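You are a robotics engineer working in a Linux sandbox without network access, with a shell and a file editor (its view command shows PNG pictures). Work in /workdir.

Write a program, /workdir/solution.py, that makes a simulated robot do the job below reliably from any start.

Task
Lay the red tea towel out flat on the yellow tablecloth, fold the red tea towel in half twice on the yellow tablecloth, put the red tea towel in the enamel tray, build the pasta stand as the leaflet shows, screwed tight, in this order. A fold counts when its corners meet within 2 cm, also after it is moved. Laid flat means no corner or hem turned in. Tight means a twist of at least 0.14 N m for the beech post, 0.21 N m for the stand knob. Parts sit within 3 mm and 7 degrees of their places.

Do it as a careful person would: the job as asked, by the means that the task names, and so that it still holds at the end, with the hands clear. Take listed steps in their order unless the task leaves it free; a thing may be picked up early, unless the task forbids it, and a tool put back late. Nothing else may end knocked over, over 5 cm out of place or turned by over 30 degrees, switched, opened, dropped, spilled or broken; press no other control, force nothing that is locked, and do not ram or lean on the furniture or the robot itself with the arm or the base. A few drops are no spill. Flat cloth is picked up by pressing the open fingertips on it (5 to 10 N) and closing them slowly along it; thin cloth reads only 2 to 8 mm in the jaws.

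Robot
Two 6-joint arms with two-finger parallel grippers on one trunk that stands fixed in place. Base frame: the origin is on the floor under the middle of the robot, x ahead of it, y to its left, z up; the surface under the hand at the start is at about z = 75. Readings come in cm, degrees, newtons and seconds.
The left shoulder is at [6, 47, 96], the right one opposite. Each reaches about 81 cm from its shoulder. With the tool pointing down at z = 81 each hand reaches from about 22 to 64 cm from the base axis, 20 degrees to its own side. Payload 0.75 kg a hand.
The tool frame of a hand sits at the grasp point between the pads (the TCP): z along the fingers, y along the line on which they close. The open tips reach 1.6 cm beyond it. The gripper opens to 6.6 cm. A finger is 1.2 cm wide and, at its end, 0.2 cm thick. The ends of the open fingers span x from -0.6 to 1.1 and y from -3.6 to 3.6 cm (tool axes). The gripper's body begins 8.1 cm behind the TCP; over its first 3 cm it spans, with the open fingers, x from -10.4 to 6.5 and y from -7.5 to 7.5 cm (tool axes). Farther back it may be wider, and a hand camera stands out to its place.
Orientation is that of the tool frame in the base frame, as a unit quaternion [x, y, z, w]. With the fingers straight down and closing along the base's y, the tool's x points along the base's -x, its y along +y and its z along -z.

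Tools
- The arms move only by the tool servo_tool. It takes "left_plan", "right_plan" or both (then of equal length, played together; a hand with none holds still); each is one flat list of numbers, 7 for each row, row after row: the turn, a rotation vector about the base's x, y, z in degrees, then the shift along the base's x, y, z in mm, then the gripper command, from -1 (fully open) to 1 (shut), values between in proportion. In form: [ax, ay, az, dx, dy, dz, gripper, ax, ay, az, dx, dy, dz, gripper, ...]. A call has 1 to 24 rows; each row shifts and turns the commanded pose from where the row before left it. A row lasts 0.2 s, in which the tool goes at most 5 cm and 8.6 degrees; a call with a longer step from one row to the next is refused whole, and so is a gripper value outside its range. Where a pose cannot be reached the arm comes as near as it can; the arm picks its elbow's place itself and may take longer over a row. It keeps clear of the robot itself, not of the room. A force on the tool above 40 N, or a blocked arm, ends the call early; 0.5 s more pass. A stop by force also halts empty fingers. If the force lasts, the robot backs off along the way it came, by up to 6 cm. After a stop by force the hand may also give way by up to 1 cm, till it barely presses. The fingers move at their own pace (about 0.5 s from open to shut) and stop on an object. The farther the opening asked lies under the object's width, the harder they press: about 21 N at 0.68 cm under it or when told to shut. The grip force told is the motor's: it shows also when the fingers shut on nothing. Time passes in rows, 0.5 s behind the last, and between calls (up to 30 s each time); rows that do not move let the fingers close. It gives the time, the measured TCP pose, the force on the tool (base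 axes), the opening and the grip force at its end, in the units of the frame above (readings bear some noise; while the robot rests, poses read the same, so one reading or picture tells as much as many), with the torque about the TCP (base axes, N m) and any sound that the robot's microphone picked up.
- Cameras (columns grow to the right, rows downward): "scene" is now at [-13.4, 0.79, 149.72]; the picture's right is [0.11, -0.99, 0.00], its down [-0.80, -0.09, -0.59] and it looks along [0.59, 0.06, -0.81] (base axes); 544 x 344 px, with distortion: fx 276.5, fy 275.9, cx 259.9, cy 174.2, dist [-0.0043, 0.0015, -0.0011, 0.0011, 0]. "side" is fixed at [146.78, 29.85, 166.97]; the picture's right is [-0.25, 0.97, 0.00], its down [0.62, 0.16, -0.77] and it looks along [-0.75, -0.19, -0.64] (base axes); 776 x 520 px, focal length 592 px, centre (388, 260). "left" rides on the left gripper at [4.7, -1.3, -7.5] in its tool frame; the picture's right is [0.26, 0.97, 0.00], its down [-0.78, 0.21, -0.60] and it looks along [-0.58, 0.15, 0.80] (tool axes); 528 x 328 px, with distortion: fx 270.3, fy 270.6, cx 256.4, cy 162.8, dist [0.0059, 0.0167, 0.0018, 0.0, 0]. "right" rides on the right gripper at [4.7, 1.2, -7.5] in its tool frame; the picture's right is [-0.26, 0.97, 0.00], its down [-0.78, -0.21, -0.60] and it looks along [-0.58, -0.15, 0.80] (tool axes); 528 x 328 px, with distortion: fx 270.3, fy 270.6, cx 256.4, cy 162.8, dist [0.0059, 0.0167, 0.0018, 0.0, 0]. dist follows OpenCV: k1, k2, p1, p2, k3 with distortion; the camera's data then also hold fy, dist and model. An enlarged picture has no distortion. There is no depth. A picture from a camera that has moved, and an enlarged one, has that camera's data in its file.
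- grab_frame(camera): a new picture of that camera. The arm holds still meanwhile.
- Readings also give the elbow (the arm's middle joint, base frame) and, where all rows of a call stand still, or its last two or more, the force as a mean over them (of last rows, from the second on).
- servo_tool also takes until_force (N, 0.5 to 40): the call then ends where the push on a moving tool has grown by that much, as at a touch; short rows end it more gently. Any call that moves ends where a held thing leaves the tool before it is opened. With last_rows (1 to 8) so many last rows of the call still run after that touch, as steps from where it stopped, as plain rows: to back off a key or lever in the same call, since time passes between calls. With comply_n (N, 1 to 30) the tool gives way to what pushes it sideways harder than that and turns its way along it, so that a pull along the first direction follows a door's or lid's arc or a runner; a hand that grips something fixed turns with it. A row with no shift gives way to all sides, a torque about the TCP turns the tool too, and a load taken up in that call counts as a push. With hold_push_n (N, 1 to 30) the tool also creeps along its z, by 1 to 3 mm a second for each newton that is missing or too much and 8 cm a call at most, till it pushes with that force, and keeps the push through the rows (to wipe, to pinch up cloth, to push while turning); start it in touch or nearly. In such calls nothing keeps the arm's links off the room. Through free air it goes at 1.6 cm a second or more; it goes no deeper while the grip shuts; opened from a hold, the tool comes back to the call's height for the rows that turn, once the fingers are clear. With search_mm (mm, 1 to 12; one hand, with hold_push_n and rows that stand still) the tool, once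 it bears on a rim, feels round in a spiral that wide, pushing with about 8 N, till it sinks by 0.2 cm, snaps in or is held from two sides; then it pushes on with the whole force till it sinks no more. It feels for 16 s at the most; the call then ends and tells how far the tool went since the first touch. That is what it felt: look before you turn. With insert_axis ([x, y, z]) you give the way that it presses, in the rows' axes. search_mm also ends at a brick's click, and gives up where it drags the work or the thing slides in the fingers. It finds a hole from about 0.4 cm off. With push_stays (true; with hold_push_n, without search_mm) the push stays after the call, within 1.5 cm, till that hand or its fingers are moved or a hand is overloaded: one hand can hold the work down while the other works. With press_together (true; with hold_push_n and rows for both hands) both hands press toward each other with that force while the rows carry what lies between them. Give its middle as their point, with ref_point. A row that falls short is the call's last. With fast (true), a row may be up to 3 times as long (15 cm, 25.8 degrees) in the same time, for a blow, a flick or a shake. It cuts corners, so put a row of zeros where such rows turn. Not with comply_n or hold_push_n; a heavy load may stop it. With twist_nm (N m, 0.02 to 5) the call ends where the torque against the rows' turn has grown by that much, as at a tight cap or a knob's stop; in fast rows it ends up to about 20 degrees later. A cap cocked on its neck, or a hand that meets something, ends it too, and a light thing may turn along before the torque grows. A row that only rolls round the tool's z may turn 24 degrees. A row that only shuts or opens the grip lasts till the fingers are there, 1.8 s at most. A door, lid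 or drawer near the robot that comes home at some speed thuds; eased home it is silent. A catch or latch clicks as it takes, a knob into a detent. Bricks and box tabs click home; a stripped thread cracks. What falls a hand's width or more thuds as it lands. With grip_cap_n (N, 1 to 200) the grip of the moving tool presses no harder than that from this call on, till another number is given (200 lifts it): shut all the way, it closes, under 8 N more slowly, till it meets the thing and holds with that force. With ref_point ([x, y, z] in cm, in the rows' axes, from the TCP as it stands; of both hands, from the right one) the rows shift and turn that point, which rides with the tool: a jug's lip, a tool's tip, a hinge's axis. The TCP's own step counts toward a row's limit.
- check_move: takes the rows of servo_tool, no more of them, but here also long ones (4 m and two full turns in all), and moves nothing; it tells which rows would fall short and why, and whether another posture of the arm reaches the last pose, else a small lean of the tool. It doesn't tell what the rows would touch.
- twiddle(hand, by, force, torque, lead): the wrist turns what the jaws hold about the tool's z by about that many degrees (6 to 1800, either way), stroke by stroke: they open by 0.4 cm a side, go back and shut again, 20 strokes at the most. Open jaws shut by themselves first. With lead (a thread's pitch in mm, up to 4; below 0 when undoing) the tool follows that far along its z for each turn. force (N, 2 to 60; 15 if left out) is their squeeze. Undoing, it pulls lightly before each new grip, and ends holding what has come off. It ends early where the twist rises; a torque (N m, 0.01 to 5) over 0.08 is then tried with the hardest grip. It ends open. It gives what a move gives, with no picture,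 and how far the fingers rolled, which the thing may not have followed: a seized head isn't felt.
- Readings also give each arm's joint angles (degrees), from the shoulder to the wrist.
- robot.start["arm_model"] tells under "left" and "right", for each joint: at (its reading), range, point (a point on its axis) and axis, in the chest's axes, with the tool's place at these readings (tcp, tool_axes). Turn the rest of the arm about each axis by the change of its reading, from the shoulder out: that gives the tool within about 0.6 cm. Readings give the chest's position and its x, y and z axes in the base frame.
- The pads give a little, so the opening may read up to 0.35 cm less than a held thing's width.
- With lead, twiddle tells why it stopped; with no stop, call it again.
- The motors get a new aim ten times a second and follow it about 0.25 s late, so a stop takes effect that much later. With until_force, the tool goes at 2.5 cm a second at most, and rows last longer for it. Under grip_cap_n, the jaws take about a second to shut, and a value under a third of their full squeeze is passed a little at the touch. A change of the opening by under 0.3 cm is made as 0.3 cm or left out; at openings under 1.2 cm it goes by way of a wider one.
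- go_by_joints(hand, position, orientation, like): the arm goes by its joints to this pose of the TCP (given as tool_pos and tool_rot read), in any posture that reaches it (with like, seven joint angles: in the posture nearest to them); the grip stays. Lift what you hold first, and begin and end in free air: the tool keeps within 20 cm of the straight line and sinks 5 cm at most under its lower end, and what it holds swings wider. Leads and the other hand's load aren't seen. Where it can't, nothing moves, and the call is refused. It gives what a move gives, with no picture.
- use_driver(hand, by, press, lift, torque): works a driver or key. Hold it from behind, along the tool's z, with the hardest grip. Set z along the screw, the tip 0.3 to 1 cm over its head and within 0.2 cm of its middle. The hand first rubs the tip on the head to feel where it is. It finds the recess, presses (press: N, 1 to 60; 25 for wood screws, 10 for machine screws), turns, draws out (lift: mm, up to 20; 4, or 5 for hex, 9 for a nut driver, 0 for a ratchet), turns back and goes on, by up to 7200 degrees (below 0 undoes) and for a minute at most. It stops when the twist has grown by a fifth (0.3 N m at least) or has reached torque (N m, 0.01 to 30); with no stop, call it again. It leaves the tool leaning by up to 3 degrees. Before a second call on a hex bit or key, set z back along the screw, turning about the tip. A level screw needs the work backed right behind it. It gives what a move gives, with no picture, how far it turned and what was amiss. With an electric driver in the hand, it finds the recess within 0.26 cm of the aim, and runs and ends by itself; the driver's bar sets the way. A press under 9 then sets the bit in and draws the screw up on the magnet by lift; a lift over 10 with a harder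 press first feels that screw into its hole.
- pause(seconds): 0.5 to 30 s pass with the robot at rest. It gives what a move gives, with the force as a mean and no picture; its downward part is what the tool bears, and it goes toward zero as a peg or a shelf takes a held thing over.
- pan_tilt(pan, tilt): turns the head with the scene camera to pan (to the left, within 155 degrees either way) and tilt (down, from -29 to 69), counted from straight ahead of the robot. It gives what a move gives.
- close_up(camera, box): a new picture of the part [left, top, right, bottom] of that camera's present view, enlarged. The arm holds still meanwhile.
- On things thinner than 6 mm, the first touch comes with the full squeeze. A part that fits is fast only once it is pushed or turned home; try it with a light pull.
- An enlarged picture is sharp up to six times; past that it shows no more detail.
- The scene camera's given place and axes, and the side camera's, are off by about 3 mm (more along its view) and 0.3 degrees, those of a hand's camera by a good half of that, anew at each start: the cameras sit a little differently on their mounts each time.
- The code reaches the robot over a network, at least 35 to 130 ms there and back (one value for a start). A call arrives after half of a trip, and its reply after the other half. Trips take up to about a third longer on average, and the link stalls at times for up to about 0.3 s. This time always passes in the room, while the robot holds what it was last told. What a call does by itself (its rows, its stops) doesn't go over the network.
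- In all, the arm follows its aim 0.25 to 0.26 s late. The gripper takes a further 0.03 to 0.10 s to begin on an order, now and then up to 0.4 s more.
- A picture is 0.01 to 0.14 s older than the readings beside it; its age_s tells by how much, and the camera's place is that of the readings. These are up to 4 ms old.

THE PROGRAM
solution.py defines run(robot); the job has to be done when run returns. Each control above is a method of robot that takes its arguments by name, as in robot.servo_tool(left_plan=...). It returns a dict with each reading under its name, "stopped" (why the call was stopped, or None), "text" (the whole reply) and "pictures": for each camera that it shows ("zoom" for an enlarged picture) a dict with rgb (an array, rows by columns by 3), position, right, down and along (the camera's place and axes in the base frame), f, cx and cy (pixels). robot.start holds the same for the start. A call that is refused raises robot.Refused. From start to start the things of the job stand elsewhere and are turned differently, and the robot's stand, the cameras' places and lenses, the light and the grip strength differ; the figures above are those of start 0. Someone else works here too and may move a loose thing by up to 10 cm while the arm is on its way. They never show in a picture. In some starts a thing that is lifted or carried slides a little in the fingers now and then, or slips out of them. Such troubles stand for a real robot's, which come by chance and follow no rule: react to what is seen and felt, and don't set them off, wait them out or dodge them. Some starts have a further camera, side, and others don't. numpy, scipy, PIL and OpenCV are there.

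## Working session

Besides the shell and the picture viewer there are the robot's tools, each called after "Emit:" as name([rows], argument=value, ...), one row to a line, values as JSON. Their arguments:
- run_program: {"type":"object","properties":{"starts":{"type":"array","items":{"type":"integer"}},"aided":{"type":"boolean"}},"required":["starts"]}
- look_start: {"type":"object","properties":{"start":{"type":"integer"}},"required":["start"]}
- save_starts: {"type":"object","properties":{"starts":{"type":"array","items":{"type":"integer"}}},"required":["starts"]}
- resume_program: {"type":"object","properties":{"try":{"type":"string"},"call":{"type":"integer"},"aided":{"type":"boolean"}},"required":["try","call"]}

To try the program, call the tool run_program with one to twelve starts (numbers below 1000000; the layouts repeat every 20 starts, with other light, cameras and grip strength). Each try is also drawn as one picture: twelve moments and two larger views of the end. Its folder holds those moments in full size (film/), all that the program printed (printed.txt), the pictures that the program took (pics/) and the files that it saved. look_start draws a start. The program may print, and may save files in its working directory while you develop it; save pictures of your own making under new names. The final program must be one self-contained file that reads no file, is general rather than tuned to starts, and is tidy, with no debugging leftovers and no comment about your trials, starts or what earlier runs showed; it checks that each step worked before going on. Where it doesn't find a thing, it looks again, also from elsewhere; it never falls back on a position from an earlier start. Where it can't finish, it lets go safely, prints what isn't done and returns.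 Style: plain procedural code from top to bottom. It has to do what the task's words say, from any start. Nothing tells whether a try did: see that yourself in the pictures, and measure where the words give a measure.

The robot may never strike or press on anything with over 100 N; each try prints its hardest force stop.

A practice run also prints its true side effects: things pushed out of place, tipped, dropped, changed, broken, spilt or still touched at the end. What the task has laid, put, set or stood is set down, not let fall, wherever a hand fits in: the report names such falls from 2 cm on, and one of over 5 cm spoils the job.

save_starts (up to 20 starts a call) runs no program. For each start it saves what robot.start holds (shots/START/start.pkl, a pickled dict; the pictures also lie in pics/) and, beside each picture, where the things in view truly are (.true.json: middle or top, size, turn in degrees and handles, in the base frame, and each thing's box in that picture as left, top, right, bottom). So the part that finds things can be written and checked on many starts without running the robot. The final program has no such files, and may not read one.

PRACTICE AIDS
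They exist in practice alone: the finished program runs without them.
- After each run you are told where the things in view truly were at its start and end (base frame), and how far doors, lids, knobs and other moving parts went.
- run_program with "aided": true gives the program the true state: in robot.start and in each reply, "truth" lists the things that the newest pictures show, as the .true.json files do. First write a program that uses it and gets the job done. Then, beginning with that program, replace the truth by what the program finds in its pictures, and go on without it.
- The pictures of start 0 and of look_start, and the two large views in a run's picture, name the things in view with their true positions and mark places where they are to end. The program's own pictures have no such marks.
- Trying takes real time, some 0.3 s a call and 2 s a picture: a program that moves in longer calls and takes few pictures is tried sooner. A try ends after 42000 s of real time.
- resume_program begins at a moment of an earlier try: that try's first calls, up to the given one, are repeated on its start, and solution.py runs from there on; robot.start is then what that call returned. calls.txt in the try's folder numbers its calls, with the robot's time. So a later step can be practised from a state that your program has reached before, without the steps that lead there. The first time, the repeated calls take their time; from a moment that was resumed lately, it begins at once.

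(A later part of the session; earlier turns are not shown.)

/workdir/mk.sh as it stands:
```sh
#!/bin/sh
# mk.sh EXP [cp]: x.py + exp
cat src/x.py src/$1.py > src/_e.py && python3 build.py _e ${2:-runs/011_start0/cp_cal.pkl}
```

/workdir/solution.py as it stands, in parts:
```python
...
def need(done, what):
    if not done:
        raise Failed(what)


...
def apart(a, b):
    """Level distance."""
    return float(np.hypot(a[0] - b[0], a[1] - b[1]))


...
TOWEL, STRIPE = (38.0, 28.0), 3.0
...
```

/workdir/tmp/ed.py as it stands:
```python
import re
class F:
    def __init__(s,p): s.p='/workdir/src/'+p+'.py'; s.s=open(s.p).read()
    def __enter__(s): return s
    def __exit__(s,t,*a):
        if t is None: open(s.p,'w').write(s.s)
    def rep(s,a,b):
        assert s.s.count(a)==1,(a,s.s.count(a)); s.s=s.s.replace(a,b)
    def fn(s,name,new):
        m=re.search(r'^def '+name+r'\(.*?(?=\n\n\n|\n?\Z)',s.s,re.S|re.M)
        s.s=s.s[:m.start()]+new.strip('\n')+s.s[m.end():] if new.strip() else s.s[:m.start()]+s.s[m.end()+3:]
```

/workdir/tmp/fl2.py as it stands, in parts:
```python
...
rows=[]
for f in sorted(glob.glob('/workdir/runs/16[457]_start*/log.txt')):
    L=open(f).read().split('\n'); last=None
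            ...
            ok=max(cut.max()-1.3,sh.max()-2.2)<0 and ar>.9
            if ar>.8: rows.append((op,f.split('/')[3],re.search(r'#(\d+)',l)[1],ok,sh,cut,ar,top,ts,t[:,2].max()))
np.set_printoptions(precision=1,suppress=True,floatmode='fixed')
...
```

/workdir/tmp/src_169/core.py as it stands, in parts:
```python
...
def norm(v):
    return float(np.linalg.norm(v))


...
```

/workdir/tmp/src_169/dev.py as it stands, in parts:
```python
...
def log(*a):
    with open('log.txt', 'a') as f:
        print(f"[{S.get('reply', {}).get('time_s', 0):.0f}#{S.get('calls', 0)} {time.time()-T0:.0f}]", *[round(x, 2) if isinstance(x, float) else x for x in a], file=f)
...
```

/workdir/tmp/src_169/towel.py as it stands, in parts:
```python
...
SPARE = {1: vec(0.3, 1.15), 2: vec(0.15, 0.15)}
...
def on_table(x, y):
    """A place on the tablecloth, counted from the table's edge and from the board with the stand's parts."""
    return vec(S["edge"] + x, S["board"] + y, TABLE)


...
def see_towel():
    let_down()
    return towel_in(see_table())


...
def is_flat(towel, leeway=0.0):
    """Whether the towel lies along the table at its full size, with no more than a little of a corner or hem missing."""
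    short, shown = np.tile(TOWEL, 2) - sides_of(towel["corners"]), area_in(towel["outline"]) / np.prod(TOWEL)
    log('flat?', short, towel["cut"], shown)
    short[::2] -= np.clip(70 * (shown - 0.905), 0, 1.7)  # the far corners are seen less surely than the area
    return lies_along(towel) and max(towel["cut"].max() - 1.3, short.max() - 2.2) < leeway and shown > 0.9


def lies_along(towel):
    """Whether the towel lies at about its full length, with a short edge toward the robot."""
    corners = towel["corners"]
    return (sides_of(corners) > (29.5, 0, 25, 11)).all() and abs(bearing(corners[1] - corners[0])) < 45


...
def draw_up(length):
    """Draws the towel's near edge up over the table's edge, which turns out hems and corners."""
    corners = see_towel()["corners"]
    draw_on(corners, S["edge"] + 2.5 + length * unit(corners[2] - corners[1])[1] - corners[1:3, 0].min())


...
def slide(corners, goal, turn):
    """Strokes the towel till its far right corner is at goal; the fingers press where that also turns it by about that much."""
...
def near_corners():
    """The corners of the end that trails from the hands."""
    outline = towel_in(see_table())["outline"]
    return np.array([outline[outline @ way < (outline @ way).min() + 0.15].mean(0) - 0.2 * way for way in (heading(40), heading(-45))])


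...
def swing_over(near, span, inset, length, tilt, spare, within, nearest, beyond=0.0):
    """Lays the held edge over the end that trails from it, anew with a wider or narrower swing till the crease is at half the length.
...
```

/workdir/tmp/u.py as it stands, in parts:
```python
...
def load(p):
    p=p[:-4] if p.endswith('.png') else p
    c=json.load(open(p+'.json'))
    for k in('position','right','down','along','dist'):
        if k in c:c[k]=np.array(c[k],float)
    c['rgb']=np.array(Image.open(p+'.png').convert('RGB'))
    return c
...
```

```bash
cd /workdir && sed -i 's/16\[457\]_start/16[0-9]_start/' tmp/fl2.py && sed -i 's/if ar>.8:/if ar>.895:/' tmp/fl2.py && python3 tmp/fl2.py 2>&1 | sed 's/_start/:/; s/False //' | cut -c1-150; grep -l "STEPPED left" runs/1[56]*_start*/log.txt | while read f; do echo $f $(grep "STEPPED left" $f | sed 's/.*left//' | tr '\n' ' ') $(grep -E "\] shut" $f | tail -1 | grep -o ' o[0-9.]*' | head -1) $(grep "ERR END" $f | grep -o 'W[0-9.]*'); done
```

```text
1.0 164:320 100 [ 0.5 -0.0  2.2  2.4] [0.4 0.2 0.2 0.3] 0.92 76.6 [23.8 27.9 37.8 38.0] 75.4
1.0 164:323 663 [ 1.6 -0.1  0.8  1.0] [1.5 0.2 1.0 0.2] 0.93 77.3 [26.3 27.2 35.7 37.4] 77.3
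1.0 164:323 731 [ 3.8 -0.0  0.5  0.8] [9.0 0.3 1.1 0.4] 0.94 77.5 [24.9 27.1 35.3 37.3] 77.5
1.0 164:323 820 [ 3.2 -0.3  0.3  0.3] [2.0 0.4 0.9 0.5] 0.94 77.4 [26.4 27.3 36.5 37.9] 77.4
1.0 164:323 986 [3.7 0.0 1.0 0.8] [2.1 0.4 0.7 0.4] 0.93 77.4 [25.8 27.3 35.9 37.5] 77.4
1.0 164:323 1083 [ 4.5 -0.1  0.7  0.3] [9.0 0.4 0.8 0.5] 0.94 76.4 [24.3 27.2 35.0 37.8] 75.8
1.0 165:353 163 [1.4 2.8 2.4 1.1] [0.9 0.2 0.1 0.2] 0.91 76.4 [26.9 27.5 35.9 37.4] 76.3
1.0 167:392 134 [0.7 0.5 3.7 2.1] [0.0 0.4 0.1 0.0] 0.93 76.8 [26.1 27.4 37.7 37.9] 75.1
1.0 167:396 182 [ 1.1  0.0  1.3 -0.3] [1.3 0.2 0.2 0.2] 0.96 76.3 [27.5 27.7 37.2 37.5] 76.3
1.0 168:408 207 [ 2.9 -0.1  1.8  1.7] [0.2 0.4 0.2 0.2] 0.92 76.8 [25.3 27.8 36.5 37.4] 76.8
1.0 168:409 121 [ 0.8 -0.1  3.0  1.5] [0.2 0.4 0.1 0.1] 0.94 76.3 [26.4 27.9 37.7 37.8] 75.2
1.0 169:415 143 [3.8 0.2 2.0 1.4] [0.2 0.2 0.1 0.3] 0.93 76.8 [27.0 27.6 33.8 37.7] 75.6
1.0 169:416 299 [ 0.2 -0.3  0.3 -0.3] [1.6 0.5 0.7 0.5] 0.96 76.1 [26.7 27.3 36.6 37.9] 76.1
1.0 169:418 128 [ 0.4  0.2  0.6 -0.3] [1.6 0.1 0.2 0.5] 0.97 75.4 [25.9 27.7 36.2 37.6] 75.1
0.99 164:323 935 [1.2 0.6 0.9 0.8] [1.6 0.4 0.6 0.3] 0.92 77.1 [26.7 26.8 35.9 37.9] 77.1
0.99 164:323 1034 [ 1.4 -0.1  0.9  1.1] [1.5 0.2 1.1 0.8] 0.93 76.7 [25.0 27.0 35.3 37.6] 76.7
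0.99 164:327 157 [ 1.8  0.6  2.2 -0.5] [1.1 0.1 0.2 2.0] 0.91 76.4 [25.0 27.7 36.2 36.6] 75.7
0.99 165:341 115 [ 0.6 -0.3  2.8  2.8] [0.7 0.5 0.1 0.4] 0.93 76.6 [22.9 28.0 37.4 37.6] 75.9
0.99 165:343 103 [ 0.4 -0.1  1.7  2.9] [0.3 0.4 0.2 0.1] 0.93 76.6 [23.8 27.6 37.4 37.7] 75.2
0.99 167:387 125 [0.5 0.1 2.2 3.6] [0.2 0.1 0.0 0.2] 0.92 76.9 [24.1 28.0 37.9 37.9] 75.2
0.99 167:395 109 [0.8 0.4 2.4 1.8] [0.2 0.3 0.2 0.2] 0.92 76.7 [27.6 27.6 36.5 38.1] 75.1
0.99 169:429 178 [0.8 1.2 0.6 0.5] [0.5 2.5 0.0 0.4] 0.95 76.6 [26.8 27.4 37.6 37.8] 75.1
0.98 164:339 106 [0.5 0.4 2.6 2.8] [0.3 0.4 0.1 0.0] 0.92 76.7 [23.5 27.4 37.3 38.1] 75.3
0.98 165:340 100 [ 0.4 -0.1  2.4  2.3] [0.7 0.7 0.2 0.1] 0.93 76.8 [24.2 27.7 37.6 37.6] 75.5
0.98 165:352 117 [ 0.6 -0.0  2.3  3.4] [0.3 0.5 0.2 0.4] 0.91 76.7 [23.7 27.8 37.5 37.7] 75.3
0.98 167:392 103 [1.0 0.2 2.3 3.9] [0.1 0.2 0.2 0.3] 0.9 77.3 [25.3 27.8 36.4 38.0] 76.0
0.98 167:392 206 [0.5 0.0 3.7 1.6] [0.7 0.3 0.2 0.1] 0.91 76.8 [26.8 27.9 33.8 37.7] 76.0
0.98 169:414 106 [ 0.4 -0.2  2.7  2.8] [0.3 0.4 0.3 0.2] 0.91 77.3 [26.2 27.6 36.1 37.9] 75.8
0.97 164:323 102 [ 0.8 -0.1  2.6  5.0] [0.2 0.5 0.1 0.1] 0.9 77.4 [19.9 28.2 37.2 37.8] 75.1
0.95 165:346 103 [0.5 0.0 2.7 3.3] [0.2 0.1 0.1 0.3] 0.91 78.1 [21.5 27.6 37.4 38.0] 75.8
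54 accepted [[ 0.3 -0.2  0.9  0.4]
 [ 0.8  0.1  1.2  0.8]
 [ 1.2  0.5  1.7  1.4]] [93.0 94.0 96.0]
runs/164_start336/log.txt 0.34 W1.6
runs/165_start340/log.txt 0.4 W2.1
runs/168_start405/log.txt 0.29
runs/169_start417/log.txt 0.96
```

```bash
cd /workdir && sed -n 860,920p src/towel.py; grep -n "^def run" -A32 src/*.py | grep -v "^src/_e\|^src/e[0-9]\|^src/x.py\|^src/t[0-9]" | cut -d- -f3- | head -70; grep -n "def attempt" -A18 src/core.py; grep -n "^def lines" -A26 src/core.py
```

```text
def tidy_towel():
    attempt(make_room)
    try:
        even = attempt(fold_and_stow, tries=PASSES)
    finally:
        if "home" in S:
            attempt(move_tray, S["home"], tries=5)
    checkpoint('towel'); errs('END')
    need(in_tray(), "the towel has not stayed in the tray")
    need(even, "the towel is in the tray, but its corners do not meet")
    need(S["lay flat"], "the towel is folded and in the tray, but a corner was turned in when it was laid out")



























































src/exp1.py:8:def run(robot):
    import pickle
    setup(robot)
    log=[]
    rng=np.random.default_rng(0)
    raw('left',(35,45,105),tool(0))
    def go(hand,p,R,pic=True):
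        q0=S['q'][hand].copy()
        if not inverse(hand,np.array(p,float),R,q0)[1]: print('no',p);return
        raw(hand,p,R)
        qc=inverse(hand,*S['aim'][hand],S['q'][hand])[0]
34:def attempt(step, *args, tries=3):
35-    """Does a step, and begins it again if it fails."""
36-    for failures in range(tries):
37-        S["failures"] = failures
38-        try:
39-            return step(*args)
40-        except Failed as problem:
41-            if failures == tries - 1:
42-                raise
43-            print(f"Trying again: {problem}.")
44-            log('AGAIN', problem)
45-
46-
47-# ---------------------------------------------------------------- geometry
48-
49-def vec(*a):
50-    return np.array(a, float)
51-
52-
276:def lines(paths, step=3.0, within=0.7):
277-    """Joint angles along straight lines from where the tools are through their poses, {hand: [(p, R), ...]}, in step."""
278-    paths = {hand: [pose(hand), *poses] for hand, poses in paths.items()}
279-    ways = {hand: [S["q"][hand]] for hand in paths}
280-    for leg in range(1, min(map(len, paths.values()))):
281-        legs = {hand: (*path[leg - 1], path[leg][0] - path[leg - 1][0], rotvec(path[leg][1] @ path[leg - 1][1].T)) for hand, path in paths.items()}
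282-        n = int(max(max(norm(by) / step, norm(turn) / min(max(7.5, 1.6 * step), 4 * step)) for _, _, by, turn in legs.values())) + 1
283-        for hand, (p, R, by, turn) in legs.items():
284-            for k in range(1, n + 1):
285-                q, reached = inverse(hand, p + by * k / n, rot(turn * k / n) @ R, ways[hand][-1])
286-                if not reached and norm(actual(hand, q)[0] - p - by * k / n) > within:
287-                    raise Failed(f"the {hand} arm does not reach {np.round(p + by).tolist()}")
288-                ways[hand].append(q)
289-    return {hand: way[1:] for hand, way in ways.items()}
290-
291-
292-def carry(paths, step=2.5, least=0.08, within=0.7, **options):
293-    """Takes what the hands hold along their paths, and tells whether they still hold it."""
294-    ways = lines(paths, step, within)
295-    for _ in range(4):
296-        stopped = follow(ways, **options)["stopped"]
297-        if not stopped or min(S["opening"][hand] for hand in ways) < least:
298-            break
299-        done = int(np.argmin(sum(np.linalg.norm(np.array(way) - S["q"][hand], axis=1) for hand, way in ways.items())))
300-        ways = {hand: way[min(done + 1, len(way) - 1):] for hand, way in ways.items()}
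301-    return min(S["opening"][hand] for hand in ways) >= least
302-
```

```bash
cd /workdir && ls runs/169_start426 | grep -v "^[0-9]\|^cp_" | head -20; cat tmp/w2.py | head -50; grep -E "ERR (IN|END|CLAMPED)|\] in " runs/169_start42[56]/log.txt | cut -c1-200; tail -3 runs/169_start426/log.txt | cut -c1-200
```

```text
calls.txt
film
film.png
log.txt
moves.pkl
pic_0004_scene.pkl
pic_0005_scene.pkl
pic_0006_scene.pkl
pic_0007_scene.pkl
pic_0008_scene.pkl
pic_0009_scene.pkl
pic_0010_scene.pkl
pic_0011_scene.pkl
pic_0012_scene.pkl
pic_0013_scene.pkl
pic_0015_left.pkl
pic_0017_left.pkl
pic_0019_left.pkl
pic_0021_left.pkl
pic_0023_left.pkl
# w2.py RUN..: one block per start: fold1 swings, fold1 result, fold2 grips, fold2 swings, result, end in the packet's frame
import sys,glob,re,numpy as np
def nums(s): return np.array([float(x) for x in re.findall(r'-?\d+\.?\d*(?:e[-+]\d+)?',s)])
f=lambda a:'/'.join('%.1f'%x for x in a)
for run in sys.argv[1:]:
  for d in sorted(glob.glob(f'/workdir/runs/{run}_start*')):
    sw={1:[],2:[]};ov={1:[],2:[]};fold=1;g=[];end=None;yaw=0;cl=''
    for l in open(d+'/log.txt'):
        if 'checkpoint towel' in l: break
        t=l.split('] ',1)[-1].strip()
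        if 'checkpoint flat' in t: sw={1:[],2:[]};ov={1:[],2:[]};fold=1;g=[]
        if 'checkpoint even1' in t: fold=2
        if t.startswith('SWING'): n=nums(t); sw[fold].append(f(n[:2])+'>'+f(n[4:6]))
        elif t.startswith('OVERLAP'): ov[fold].append(nums(t)[1:])
        elif t.startswith('pinched left'): g.append(f([float(x) for x in re.findall(r' o([\d.]+)',t)][::-1]))
        elif 'STEPPED' in t: g.append('step')
        elif t.startswith('clamped left'): cl=re.findall(r' o([\d.]+)',t)[0]
        elif t.startswith('tray [') : yaw=nums(t)[-1]
        elif t.startswith('in ') and '|' in t:
            c=nums(t)[:12].reshape(4,3); a=np.radians(yaw); R=np.array([[np.cos(a),-np.sin(a),0],[np.sin(a),np.cos(a),0],[0,0,1]])
            e=(c-c[0])@R; end='W%.1f '%max(np.linalg.norm(p-q) for p in c for q in c)+' '.join('(%.1f %.1f %.1f)'%(-p[1],-p[0],p[2]) for p in e[1:])
    print(d.split('start')[-1],'grips',*g,'| F1',*sw[1])
    o=ov[1]
    if len(o)>=4: print('    f1 seen short/over, true short/side:',' | '.join(f(x[:2])+' '+f([x[3]-x[2],x[5]-x[4]]) for x in o[1::2]),' F2',*sw[2])
    if ov[2]: print('    f2',' | '.join(f(x[:2])+' in '+f(x[3:6]-x[2])+' sd '+f(x[7:10]-x[6]) for x in (ov[2][0],ov[2][-1])),'clamp',cl,'END',end)
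runs/169_start425/log.txt:[543#310 1161]    ERR CLAMPED W1.2 01:0.2(-0.2,-0.1,-0.1) 03:1.2(-0.9,-0.8,0.1) 02:0.7(-0.1,-0.7,-0.2)
runs/169_start425/log.txt:[568#320 1252]    ERR IN W1.5 01:0.3(-0.2,-0.1,0.2) 03:1.5(-0.5,-1.4,0.4) 02:0.6(-0.2,-0.5,-0.2)
runs/169_start425/log.txt:[568#320 1252] in 44.7 68.2 77.4 | 44.9 68.3 77.2 | 44.9 68.8 77.6 | 45.2 69.7 77.0 | open 0.27 top 78.5 
runs/169_start425/log.txt:[571#323 1257] in tray [10.52  7.61  0.  ]
runs/169_start425/log.txt:[588#333 1329]    ERR END W2.0 01:0.3(-0.1,0.3,-0.1) 03:2.0(-1.7,1.1,0.3) 02:0.6(-0.5,0.2,-0.3)
runs/169_start425/log.txt:[588#335 1332] in tray [10.86  9.57  0.  ]
runs/169_start426/log.txt:[558#301 1163]    ERR CLAMPED W3.5 01:2.1(0.7,-1.8,-0.7) 03:3.5(-0.4,-3.4,-0.6) 02:3.0(0.4,-2.9,-0.8)
runs/169_start426/log.txt:[585#312 1280]    ERR IN W2.3 01:1.4(0.3,-0.4,-1.3) 03:2.3(-0.4,-1.8,-1.4) 02:1.9(0.3,-1.0,-1.6)
runs/169_start426/log.txt:[585#312 1280] in 46.8 64.7 75.5 | 46.5 65.0 76.8 | 46.5 65.7 77.1 | 47.2 66.5 76.9 | open 0.26 top 78.5 
runs/169_start426/log.txt:[588#315 1285] in tray [10.05  7.95  0.  ]
runs/169_start426/log.txt:[605#325 1341]    ERR END W1.6 01:0.4(0.3,0.1,-0.3) 03:1.6(-1.0,0.8,-0.9) 02:0.5(-0.2,0.1,-0.5)
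runs/169_start426/log.txt:[605#327 1344] in tray [9.86 8.89 0.  ]
[605#326 1343] rim 0.18
[605#326 1343] tray (array([41.08, 42.8 , 75.  ]), np.float64(0.6))
[605#327 1344] in tray [9.86 8.89 0.  ]
```

```bash
cd /workdir && cat > tmp/we.py <<'EOF'
import sys,glob,re,numpy as np
rows=[]
for run in sys.argv[1:]:
  for d in sorted(glob.glob(f'/workdir/runs/{run}_start*')):
    try: L=open(d+'/log.txt').read()
    except: continue
    m=re.findall(r'ERR END (.*)',L)
    if not m: continue
    p=dict((k,np.array(eval(v))) for k,v in re.findall(r'(\d\d):[\d.]+(\([^)]*\))',m[-1]))
    if not {'01','02','03'}<=set(p): continue
    yaw=np.radians(float(re.findall(r'tray \(.*float64\(([-\d.]+)\)',L)[-1]))
    R=np.array([[np.cos(yaw),-np.sin(yaw),0],[np.sin(yaw),np.cos(yaw),0],[0,0,1]])
    c=np.array([np.zeros(3),-p['01'],-p['02'],-p['03']])@R
    n=[np.array([float(x) for x in s.split()]) for s in re.findall(r'near \[([^\]]*)\]',L)][-1]
    w=np.hypot(*(n[2:]-n[:2]))
    rows.append((run,d[-3:],w,c))
W=lambda c:max(np.linalg.norm(a-b) for a in c for b in c)
np.set_printoptions(precision=1,suppress=True,floatmode='fixed',sign=' ')
for run,s,w,c in rows:
    cr=np.clip((19.6-w)/2,.3,1.1) if int(run)<168 else np.clip(.25+(19-w)/3,.25,.7)
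    ss=np.arange(-1.5,1.5,.1); ws=np.array([W(c-np.outer((0,0,1,1),(x,0,0))) for x in ss]); ok=ss[ws<=1.95]
    print(run,s,'w%.1f cr%.2f W%.1f'%(w,cr,W(c)),*c[1:],'best %.1f %.1f'%(cr+ss[ws.argmin()],ws.min()), 'ok %.1f..%.1f'%(cr+ok.min(),cr+ok.max()) if len(ok) else '')
EOF
python3 tmp/we.py 164 165 167 168 169
```

```text
164 320 w18.4 cr0.59 W2.4 [-0.5 -0.3  0.2] [-2.3  0.3  0.4] [-1.3 -1.0  1.2] best -0.9 1.8 ok -0.9..0.1
164 321 w18.4 cr0.62 W2.4 [-0.5 -0.3  0.2] [-2.0 -0.0  1.3] [-0.2 -0.8  1.3] best -0.6 1.9 ok -0.6..0.0
164 327 w18.6 cr0.48 W1.7 [ 0.2 -0.1  1.0] [-1.2 -0.1  1.1] [ 0.2 -1.1  0.7] best -0.5 1.7 ok -0.7..0.9
164 332 w18.8 cr0.40 W1.8 [-0.1  0.1  0.2] [-1.0  0.7  0.2] [ 0.4 -0.4  0.4] best -0.8 1.8 ok -0.9..1.2
164 333 w19.8 cr0.30 W6.7 [ 1.2  4.1  0.0] [-0.6  5.8  3.3] [ 2.6  2.2  0.4] best -0.3 6.6 
164 334 w18.2 cr0.69 W2.7 [ 1.8  1.0  1.6] [ 0.5  1.6  1.6] [ 2.3 -0.3  1.0] best 0.6 2.7 
164 335 w17.6 cr0.99 W1.3 [-0.6  0.0  0.2] [-0.9  0.2  0.6] [-0.1 -0.8  0.9] best 0.8 1.3 ok -0.1..1.9
164 336 w18.2 cr0.68 W1.6 [-0.6 -0.1  0.2] [-1.4 -0.1  0.6] [-0.2 -1.2  0.4] best -0.1 1.6 ok -0.5..1.1
164 337 w18.9 cr0.33 W2.2 [ 0.1 -0.4  0.2] [-0.6  1.1  0.2] [ 0.2 -0.7  1.2] best -1.2 2.2 
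164 338 w18.7 cr0.44 W1.5 [ 0.0 -0.2  0.1] [ 0.2 -0.3  0.8] [ 1.3 -0.6  0.0] best 0.5 1.4 ok -0.1..1.8
164 339 w18.7 cr0.44 W1.5 [-0.4 -0.1 -0.1] [-1.2 -0.4  0.5] [ 0.2 -1.1  0.6] best 0.1 1.5 ok -0.5..1.0
165 340 w18.5 cr0.54 W2.1 [-0.7  0.1  0.2] [-1.5  1.4  0.4] [ 0.0  0.0  0.9] best -0.7 2.1 
165 341 w18.8 cr0.39 W1.9 [-0.2 -0.4  0.2] [-0.8  0.5  0.2] [ 0.3 -0.7  1.2] best -0.6 1.9 ok -0.6..1.4
165 343 w18.8 cr0.42 W2.0 [-0.6 -0.1  0.6] [-1.2  0.0  1.6] [ 0.2 -0.8  0.9] best -0.4 1.8 ok -0.5..0.3
165 344 w17.9 cr0.83 W1.8 [-0.4  0.1  0.7] [-1.0  0.2  1.5] [ 0.4 -0.6  1.2] best 0.3 1.6 ok -0.1..1.0
165 345 w18.5 cr0.56 W1.2 [-0.2 -0.2  0.2] [-0.5  0.2  0.3] [-0.2 -0.9  0.5] best -0.1 1.2 ok -0.9..2.0
165 346 w18.5 cr0.54 W1.4 [-0.3 -0.4  0.2] [-0.8  0.4  0.8] [ 0.1 -0.5  1.3] best 0.6 1.4 ok -0.7..1.4
165 352 w18.0 cr0.82 W2.6 [-0.2 -0.2  0.2] [-2.0  0.5  0.3] [-1.0 -1.2  2.0] best -0.7 2.6 
165 353 w17.4 cr1.10 W2.0 [-0.4  0.1  0.0] [-1.9  0.7  0.2] [-0.5 -0.7  0.2] best -0.4 2.0 
165 354 w18.3 cr0.66 W1.6 [-0.4 -0.2  0.2] [-1.6  0.0  0.3] [-0.5 -1.0  0.6] best -0.6 1.5 ok -0.8..1.0
165 357 w18.6 cr0.52 W1.5 [ 0.1 -0.4  0.5] [-0.7 -0.2  0.8] [ 0.2 -1.1  1.0] best 0.7 1.5 ok -0.5..1.5
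165 358 w18.4 cr0.59 W2.0 [-0.7 -0.4  0.8] [-1.7 -0.4  0.8] [-0.3 -1.8  0.3] best -0.3 2.0 
167 380 w17.8 cr0.88 W2.4 [-0.7  0.1  0.1] [ 0.3 -0.7  0.2] [ 1.2 -1.2  0.7] best 2.3 1.5 ok 1.5..2.3
167 382 w18.6 cr0.51 W1.5 [-0.4  0.2  0.0] [-0.4  0.3  0.2] [ 0.8 -0.6  0.0] best 1.1 1.5 ok 0.0..1.9
167 384 w17.9 cr0.86 W1.2 [-0.6  0.0 -0.1] [-1.0 -0.4 -0.2] [-0.3 -1.1 -0.5] best 0.9 1.2 ok -0.3..1.7
167 385 w18.4 cr0.59 W1.7 [-0.4 -0.4  0.2] [-0.9  0.1  0.3] [ 0.0 -1.3  0.6] best -0.2 1.7 ok -0.6..1.6
167 397 w18.4 cr0.60 W1.4 [-0.8 -0.2  0.2] [-1.0 -0.0  0.3] [ 0.1 -0.9  0.6] best 0.3 1.4 ok -0.2..1.5
167 398 w18.3 cr0.64 W1.7 [-0.4 -0.1  0.2] [-0.6 -0.5 -0.2] [ 0.2 -1.6 -0.3] best 0.8 1.6 ok 0.1..1.9
167 399 w18.6 cr0.48 W2.2 [ 0.3 -0.4  0.2] [-0.5  1.6  0.6] [-0.2  0.1  1.0] best -0.4 2.1 
169 413 w18.6 cr0.39 W1.5 [-0.8 -0.3  0.1] [-0.6 -0.0  0.3] [ 0.3 -1.2  0.3] best 0.5 1.5 ok -0.1..1.7
169 414 w17.9 cr0.62 W2.0 [-0.6 -0.3  0.3] [ 0.3 -0.6  0.6] [ 1.1 -1.4  0.6] best 1.7 1.5 ok 0.8..2.0
169 419 w18.5 cr0.42 W1.6 [-0.8 -0.1  0.2] [-0.9  0.2  0.6] [-0.0 -1.0  1.1] best 0.3 1.6 ok -0.2..1.3
169 420 w18.1 cr0.53 W1.7 [-0.7  0.1  0.1] [-0.8  0.2  0.4] [ 0.1 -1.2  0.8] best 0.5 1.7 ok 0.0..1.6
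169 425 w18.5 cr0.40 W2.0 [ 0.1 -0.3  0.1] [ 0.5 -0.2  0.3] [ 1.6 -1.2 -0.3] best 1.0 1.6 ok 0.6..1.8
169 426 w18.6 cr0.39 W1.6 [-0.3 -0.1  0.3] [ 0.2 -0.1  0.5] [ 1.0 -0.8  0.9] best 1.4 1.2 ok -0.0..1.8
169 428 w18.2 cr0.53 W1.2 [-0.5  0.2  0.0] [-0.4  0.2  0.1] [ 0.3 -0.7  0.5] best 0.7 1.1 ok -0.4..1.9
169 429 w18.5 cr0.42 W8.9 [-1.3  8.7  1.5] [ 0.7  8.7  1.2] [-0.4  7.4  1.1] best -0.4 8.9 
```

```bash
cd /workdir && ls -d tmp/src_1*; for d in tmp/src_16*; do echo $d; grep -n "creep" $d/towel.py | cut -c1-130; done; python3 tmp/w2.py 168 167 | grep -o "END.*"
```

```text
tmp/src_148
tmp/src_163
tmp/src_166
tmp/src_167
tmp/src_169
tmp/src_163
tmp/src_166
tmp/src_167
648:    creep = np.clip((width + 0.6 - apart(*near)) / 2, 0.3, 1.1)  # the upper half creeps away from the open side when the towe
649:    swing_over(near, span, inset - creep, length, 9, SPARE[2], (0.55, 0.5), 0.65)
tmp/src_169
651:    creep = np.clip(0.25 + (width - apart(*near)) / 3, 0.25, 0.7)  # the upper half creeps away from the open side when the to
652:    swing_over(near, span, inset - creep, length, 9, SPARE[2], (0.55, 0.5), (2, 4.85), 0.65)
END W1.6 (0.1 0.7 0.2) (-0.4 1.3 0.3) (0.4 -0.1 0.7)
END W1.7 (0.1 0.5 0.2) (-0.3 1.2 0.6) (0.8 0.2 1.5)
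END W1.7 (0.0 0.3 0.2) (-0.8 0.5 0.3) (0.2 -0.7 0.9)
END W1.4 (0.2 0.5 0.2) (0.0 0.4 0.7) (1.0 -0.7 0.5)
END W1.7 (0.0 0.7 0.0) (-0.2 0.9 0.0) (0.8 -0.5 0.2)
END W1.2 (0.0 0.5 0.2) (-0.2 0.7 0.5) (0.7 -0.0 0.7)
END W15.3 (1.4 -0.4 0.6) (-0.3 2.3 1.4) (14.6 4.3 0.1)
END W1.9 (0.2 1.0 -0.1) (0.3 0.6 0.1) (1.3 -0.5 -0.5)
END W1.4 (0.3 0.8 0.2) (-0.0 1.0 0.7) (1.0 0.0 0.8)
END W2.2 (0.2 0.3 0.2) (-0.0 -0.0 0.3) (1.4 -1.1 1.2)
END W2.4 (-0.1 0.7 0.1) (0.7 -0.5 0.2) (1.2 -1.2 0.8)
END W1.6 (-0.1 0.5 0.0) (-0.3 0.5 0.2) (0.7 -0.7 0.0)
END W1.2 (0.1 0.6 0.0) (0.5 1.0 -0.1) (1.0 0.3 -0.5)
END W1.3 (0.2 0.3 0.1) (-0.1 0.7 0.6) (1.0 -0.0 0.3)
END None
END None
END None
END None
END W1.4 (0.2 0.8 0.2) (0.0 1.0 0.3) (0.9 -0.0 0.6)
END W1.9 (0.2 0.5 0.1) (0.7 0.7 -0.1) (1.9 -0.2 0.1)
END W2.3 (0.4 -0.2 0.2) (-1.5 0.6 1.2) (-0.3 0.1 1.1)
```

```bash
cd /workdir && cat > tmp/e170.py <<'EOF'
import sys; sys.path.append('tmp')
from ed import F
with F('towel') as f:
    f.rep("""    short[::2] -= np.clip(70 * (shown - 0.905), 0, 1.7)  # the far corners are seen less surely than the area
    return lies_along(towel) and max(towel["cut"].max() - 1.3, short.max() - 2.2) < leeway and shown > 0.9
""", """    short[2] -= np.clip(70 * (shown - 0.905), 0, 1.7)  # the left side's far end is seen less surely than the area
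    blunt = towel["cut"].max() - np.clip(25 * (shown - 0.94), 0, 0.45)
    return lies_along(towel) and max(blunt - 1.3, short.max() - 2.2) < leeway and shown > 0.9
""")
    f.rep("""            towel = see_towel()
        need(is_flat(towel, leeway), "the towel does not lie flat")
""", """            towel = see_towel()
        if is_flat(towel, 1.0) and towel["cut"][::3].max() > 1.3:  # so does a tip that lies turned under
            log('TIP OUT')
            slide(towel["corners"], on_table(0.78 * TOWEL[0], 0.9), 0)
            draw_up(TOWEL[0])
            towel = see_towel()
        need(is_flat(towel, leeway), "the towel does not lie flat")
""")
    f.rep("""    near = near_corners()
    creep = np.clip(0.25 + (width - apart(*near)) / 3, 0.25, 0.7)  # the upper half creeps away from the open side when the towel is moved
    swing_over(near, span, inset - creep, length, 9, SPARE[2], (0.55, 0.5), (2, 4.85), 0.65)
""", """    swing_over(near_corners(), span, inset - CREEP, length, 9, SPARE[2], (0.55, 0.5), (2, 4.85), 0.65)
""")
    f.rep("ASKEW = -6\n", "CREEP = 0.25  # how far the upper half creeps away from the open side when the folded towel is moved\nASKEW = -6\n")
    f.rep("np.clip(6 * (26.3 - point[0]), tilt, 32), 0))", "np.clip(max(6 * (26.3 - point[0]), min(5 * (point[0] - 47.5), 0)), tilt, 32), 0))")
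EOF
python3 tmp/e170.py; grep -n "fingertips(.*, \(0\|9\|tilt\))" src/towel.py | cut -c1-140; cat > tmp/t170.py <<'EOF'
import pickle,sys,numpy as np,importlib.util
src=open('/workdir/solution.py').read()
g={'__name__':'sol'}; exec(compile(src,'sol','exec'),g)
cp=pickle.load(open('/workdir/runs/169_start415/cp_drawn1.pkl','rb'))
print(type(cp), list(cp)[:30] if isinstance(cp,dict) else len(cp))
S=g['S']; S.update(cp if 'q' in cp else cp['S'])
vec,unit,UP=g['vec'],g['unit'],g['UP']
for dx in (-2.5,0,2):
  near=np.array([[27.91+dx,14.47,75],[26.21+dx,41.19,75]]); v=unit(near[1]-near[0])
  pair=near[1]-np.outer(3.5+vec(21.64,0),v)
  def fake(paths,step,within=.7,**o):
    print([ (p.round(1), round(g['angle'](R[:,2],-UP))) for p,R in paths['right']]); g['lines'](paths,step,within); print('ok'); raise StopIteration
  g['carry']=fake
  try: g['swing'](pair,38,vec(12.7,13.1),-20,0)
  except StopIteration: pass
  except Exception as e: print('ERR',e)
EOF
./mk.sh t8; python3 tmp/t170.py
```

```text
154:    goals = {hand: fingertips(hand, point, 0.7, yaw, tilt) for hand, point in points.items()}
265:    paths = {hand: [fingertips(hand, pair[k], pair[k][2] - TABLE, bearing(pair[1] - pair[0]) + S["twist"][hand], tilt) for pair in steps
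388:    need(carry({"left": [fingertips("left", tips("left") + vec(4, 3, 0), 8, 100)]}), "the towel slipped from the hand")
609:    carry({hand: [fingertips(hand, tips(hand) - back * heading(0), height, yaw_of(hand), 9) for back, height in ((0.5, 2.8), (4.5, 3.8))
625:    while posture("right", *fingertips("right", on_table(back + 0.5, 3.8), 0.4, 90, 0)) is None and back > 10:
670:    travel({"left": fingertips("left", corner + 4.5 * inward, top + 3, yaw, 0)}, TABLE + 8, opening=0, rest=0)
672:        carry({"left": [fingertips("left", corner + at * inward, top + height, yaw, 0) for at, height in way]}, 1.0, 0)
call 52
<class 'dict'> ['model', 'errors', 'mount', 'lens', 'q', 'slack', 'grip', 'opening', 'force', 'sights', 'held', 'built', 'filled', 'strays', 'misled', 'failures', 'reply', 'aim', 'calls', 'parts', 'towel', 'edge', 'board', 'home', 'shakes', 'twist', 'stripes', 'lay flat', 'span']
[(array([42.8, 16.2, 88. ]), 55), (array([37.9, 16.2, 86.9]), 43), (array([34.1, 16.1, 84.1]), 36), (array([31.9, 16.1, 80.6]), 33), (array([31.1, 16.1, 78.1]), 33)]
ok
[(array([45.7, 15.7, 87.4]), 82), (array([40.4, 16. , 86.8]), 48), (array([36.6, 16. , 84.1]), 39), (array([34.4, 16. , 80.5]), 36), (array([33.6, 16. , 78.1]), 36)]
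ERR the right arm does not reach [46.0, 16.0, 87.0]
[(array([47.8, 15.7, 87.4]), 82), (array([42.5, 15.9, 86.7]), 53), (array([38.6, 15.9, 84. ]), 43), (array([36.4, 15.9, 80.5]), 39), (array([35.6, 15.9, 78. ]), 37)]
ERR the right arm does not reach [48.0, 16.0, 87.0]
```

```bash
cd /workdir && cat > tmp/e171.py <<'EOF'
import sys; sys.path.append('tmp')
from ed import F
with F('towel') as f:
    f.rep("np.clip(max(6 * (26.3 - point[0]), min(5 * (point[0] - 47.5), 0)), tilt, 32), 0))", "np.clip(6 * (26.3 - point[0]), tilt, 32), 0))")
EOF
python3 tmp/e171.py; ./mk.sh t8; sed -i 's/for dx in (-2.5,0,2)/for dx in (-2.5,-1.5,-.7,0,2)/' tmp/t170.py; python3 tmp/t170.py | cut -c1-120; grep -h "\] near" runs/16[4579]_start*/log.txt | grep "span 2" | awk '{print $(NF-5)}' | tr -d '[' | sort -n | tr '\n' ' '
```

```text
call 52
<class 'dict'> ['model', 'errors', 'mount', 'lens', 'q', 'slack', 'grip', 'opening', 'force', 'sights', 'held', 'built',
[(array([42.8, 16.2, 88. ]), 55), (array([37.9, 16.2, 86.9]), 43), (array([34.1, 16.1, 84.1]), 36), (array([31.9, 16.1, 
ok
[(array([43.9, 16. , 87.9]), 61), (array([38.9, 16.1, 86.9]), 44), (array([35.1, 16.1, 84.1]), 37), (array([32.9, 16.1, 
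ok
[(array([44.7, 15.9, 87.8]), 68), (array([39.7, 16.1, 86.8]), 46), (array([35.9, 16.1, 84.1]), 37), (array([33.7, 16.1, 
ok
[(array([45.6, 15.7, 87.4]), 81), (array([40.4, 16. , 86.8]), 48), (array([36.6, 16. , 84.1]), 39), (array([34.4, 16. , 
ERR the right arm does not reach [46.0, 16.0, 87.0]
[(array([47.6, 15.7, 87.4]), 81), (array([42.5, 15.9, 86.7]), 53), (array([38.6, 15.9, 84. ]), 43), (array([36.4, 15.9, 
ERR the right arm does not reach [48.0, 16.0, 87.0]
10.27 11.07 13.47 14.15 14.27 14.47 14.87 15.07 15.17 15.27 15.27 22.91 23.09 23.11 23.11 23.31 23.51 23.51 23.51 23.51 23.51 23.71 23.71 23.71 24.11 24.2 24.31 24.31 24.31 24.45 24.45 24.51 24.51 24.85 24.91 24.91 24.91 25.11 25.25 25.25 25.31 25.31 25.51 25.51 27.91 
```

```bash
cd /workdir && ./mk.sh t8 && python3 tmp/names.py | grep undefined | grep -v 'in top'; grep -n "width" src/towel.py | sed -n 1,12p | cut -c1-120; cp -r src tmp/src_170
```

```text
call 52
173:def let_go(*hands, width=5.0):
174:    S["grip"].update(dict.fromkeys(hands, width))
175:    call("servo_tool", **{hand + "_plan": still([width]) for hand in hands}, grip_cap_n=200)
259:        let_go("left", width=3)
604:    let_go(*HANDS, width=3.2)
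634:    """The corners of the towel, which has to have that length and width; it is drawn up first if it hangs over the 
646:    length, width = TOWEL
647:    measured(length, width, within=5)
654:    length, width = TOWEL[1], TOWEL[0] / 2
655:    measured(length, width, within=3)
790:        let_go("left", width=OPEN)
812:    let_go("left", width=2.4)
```

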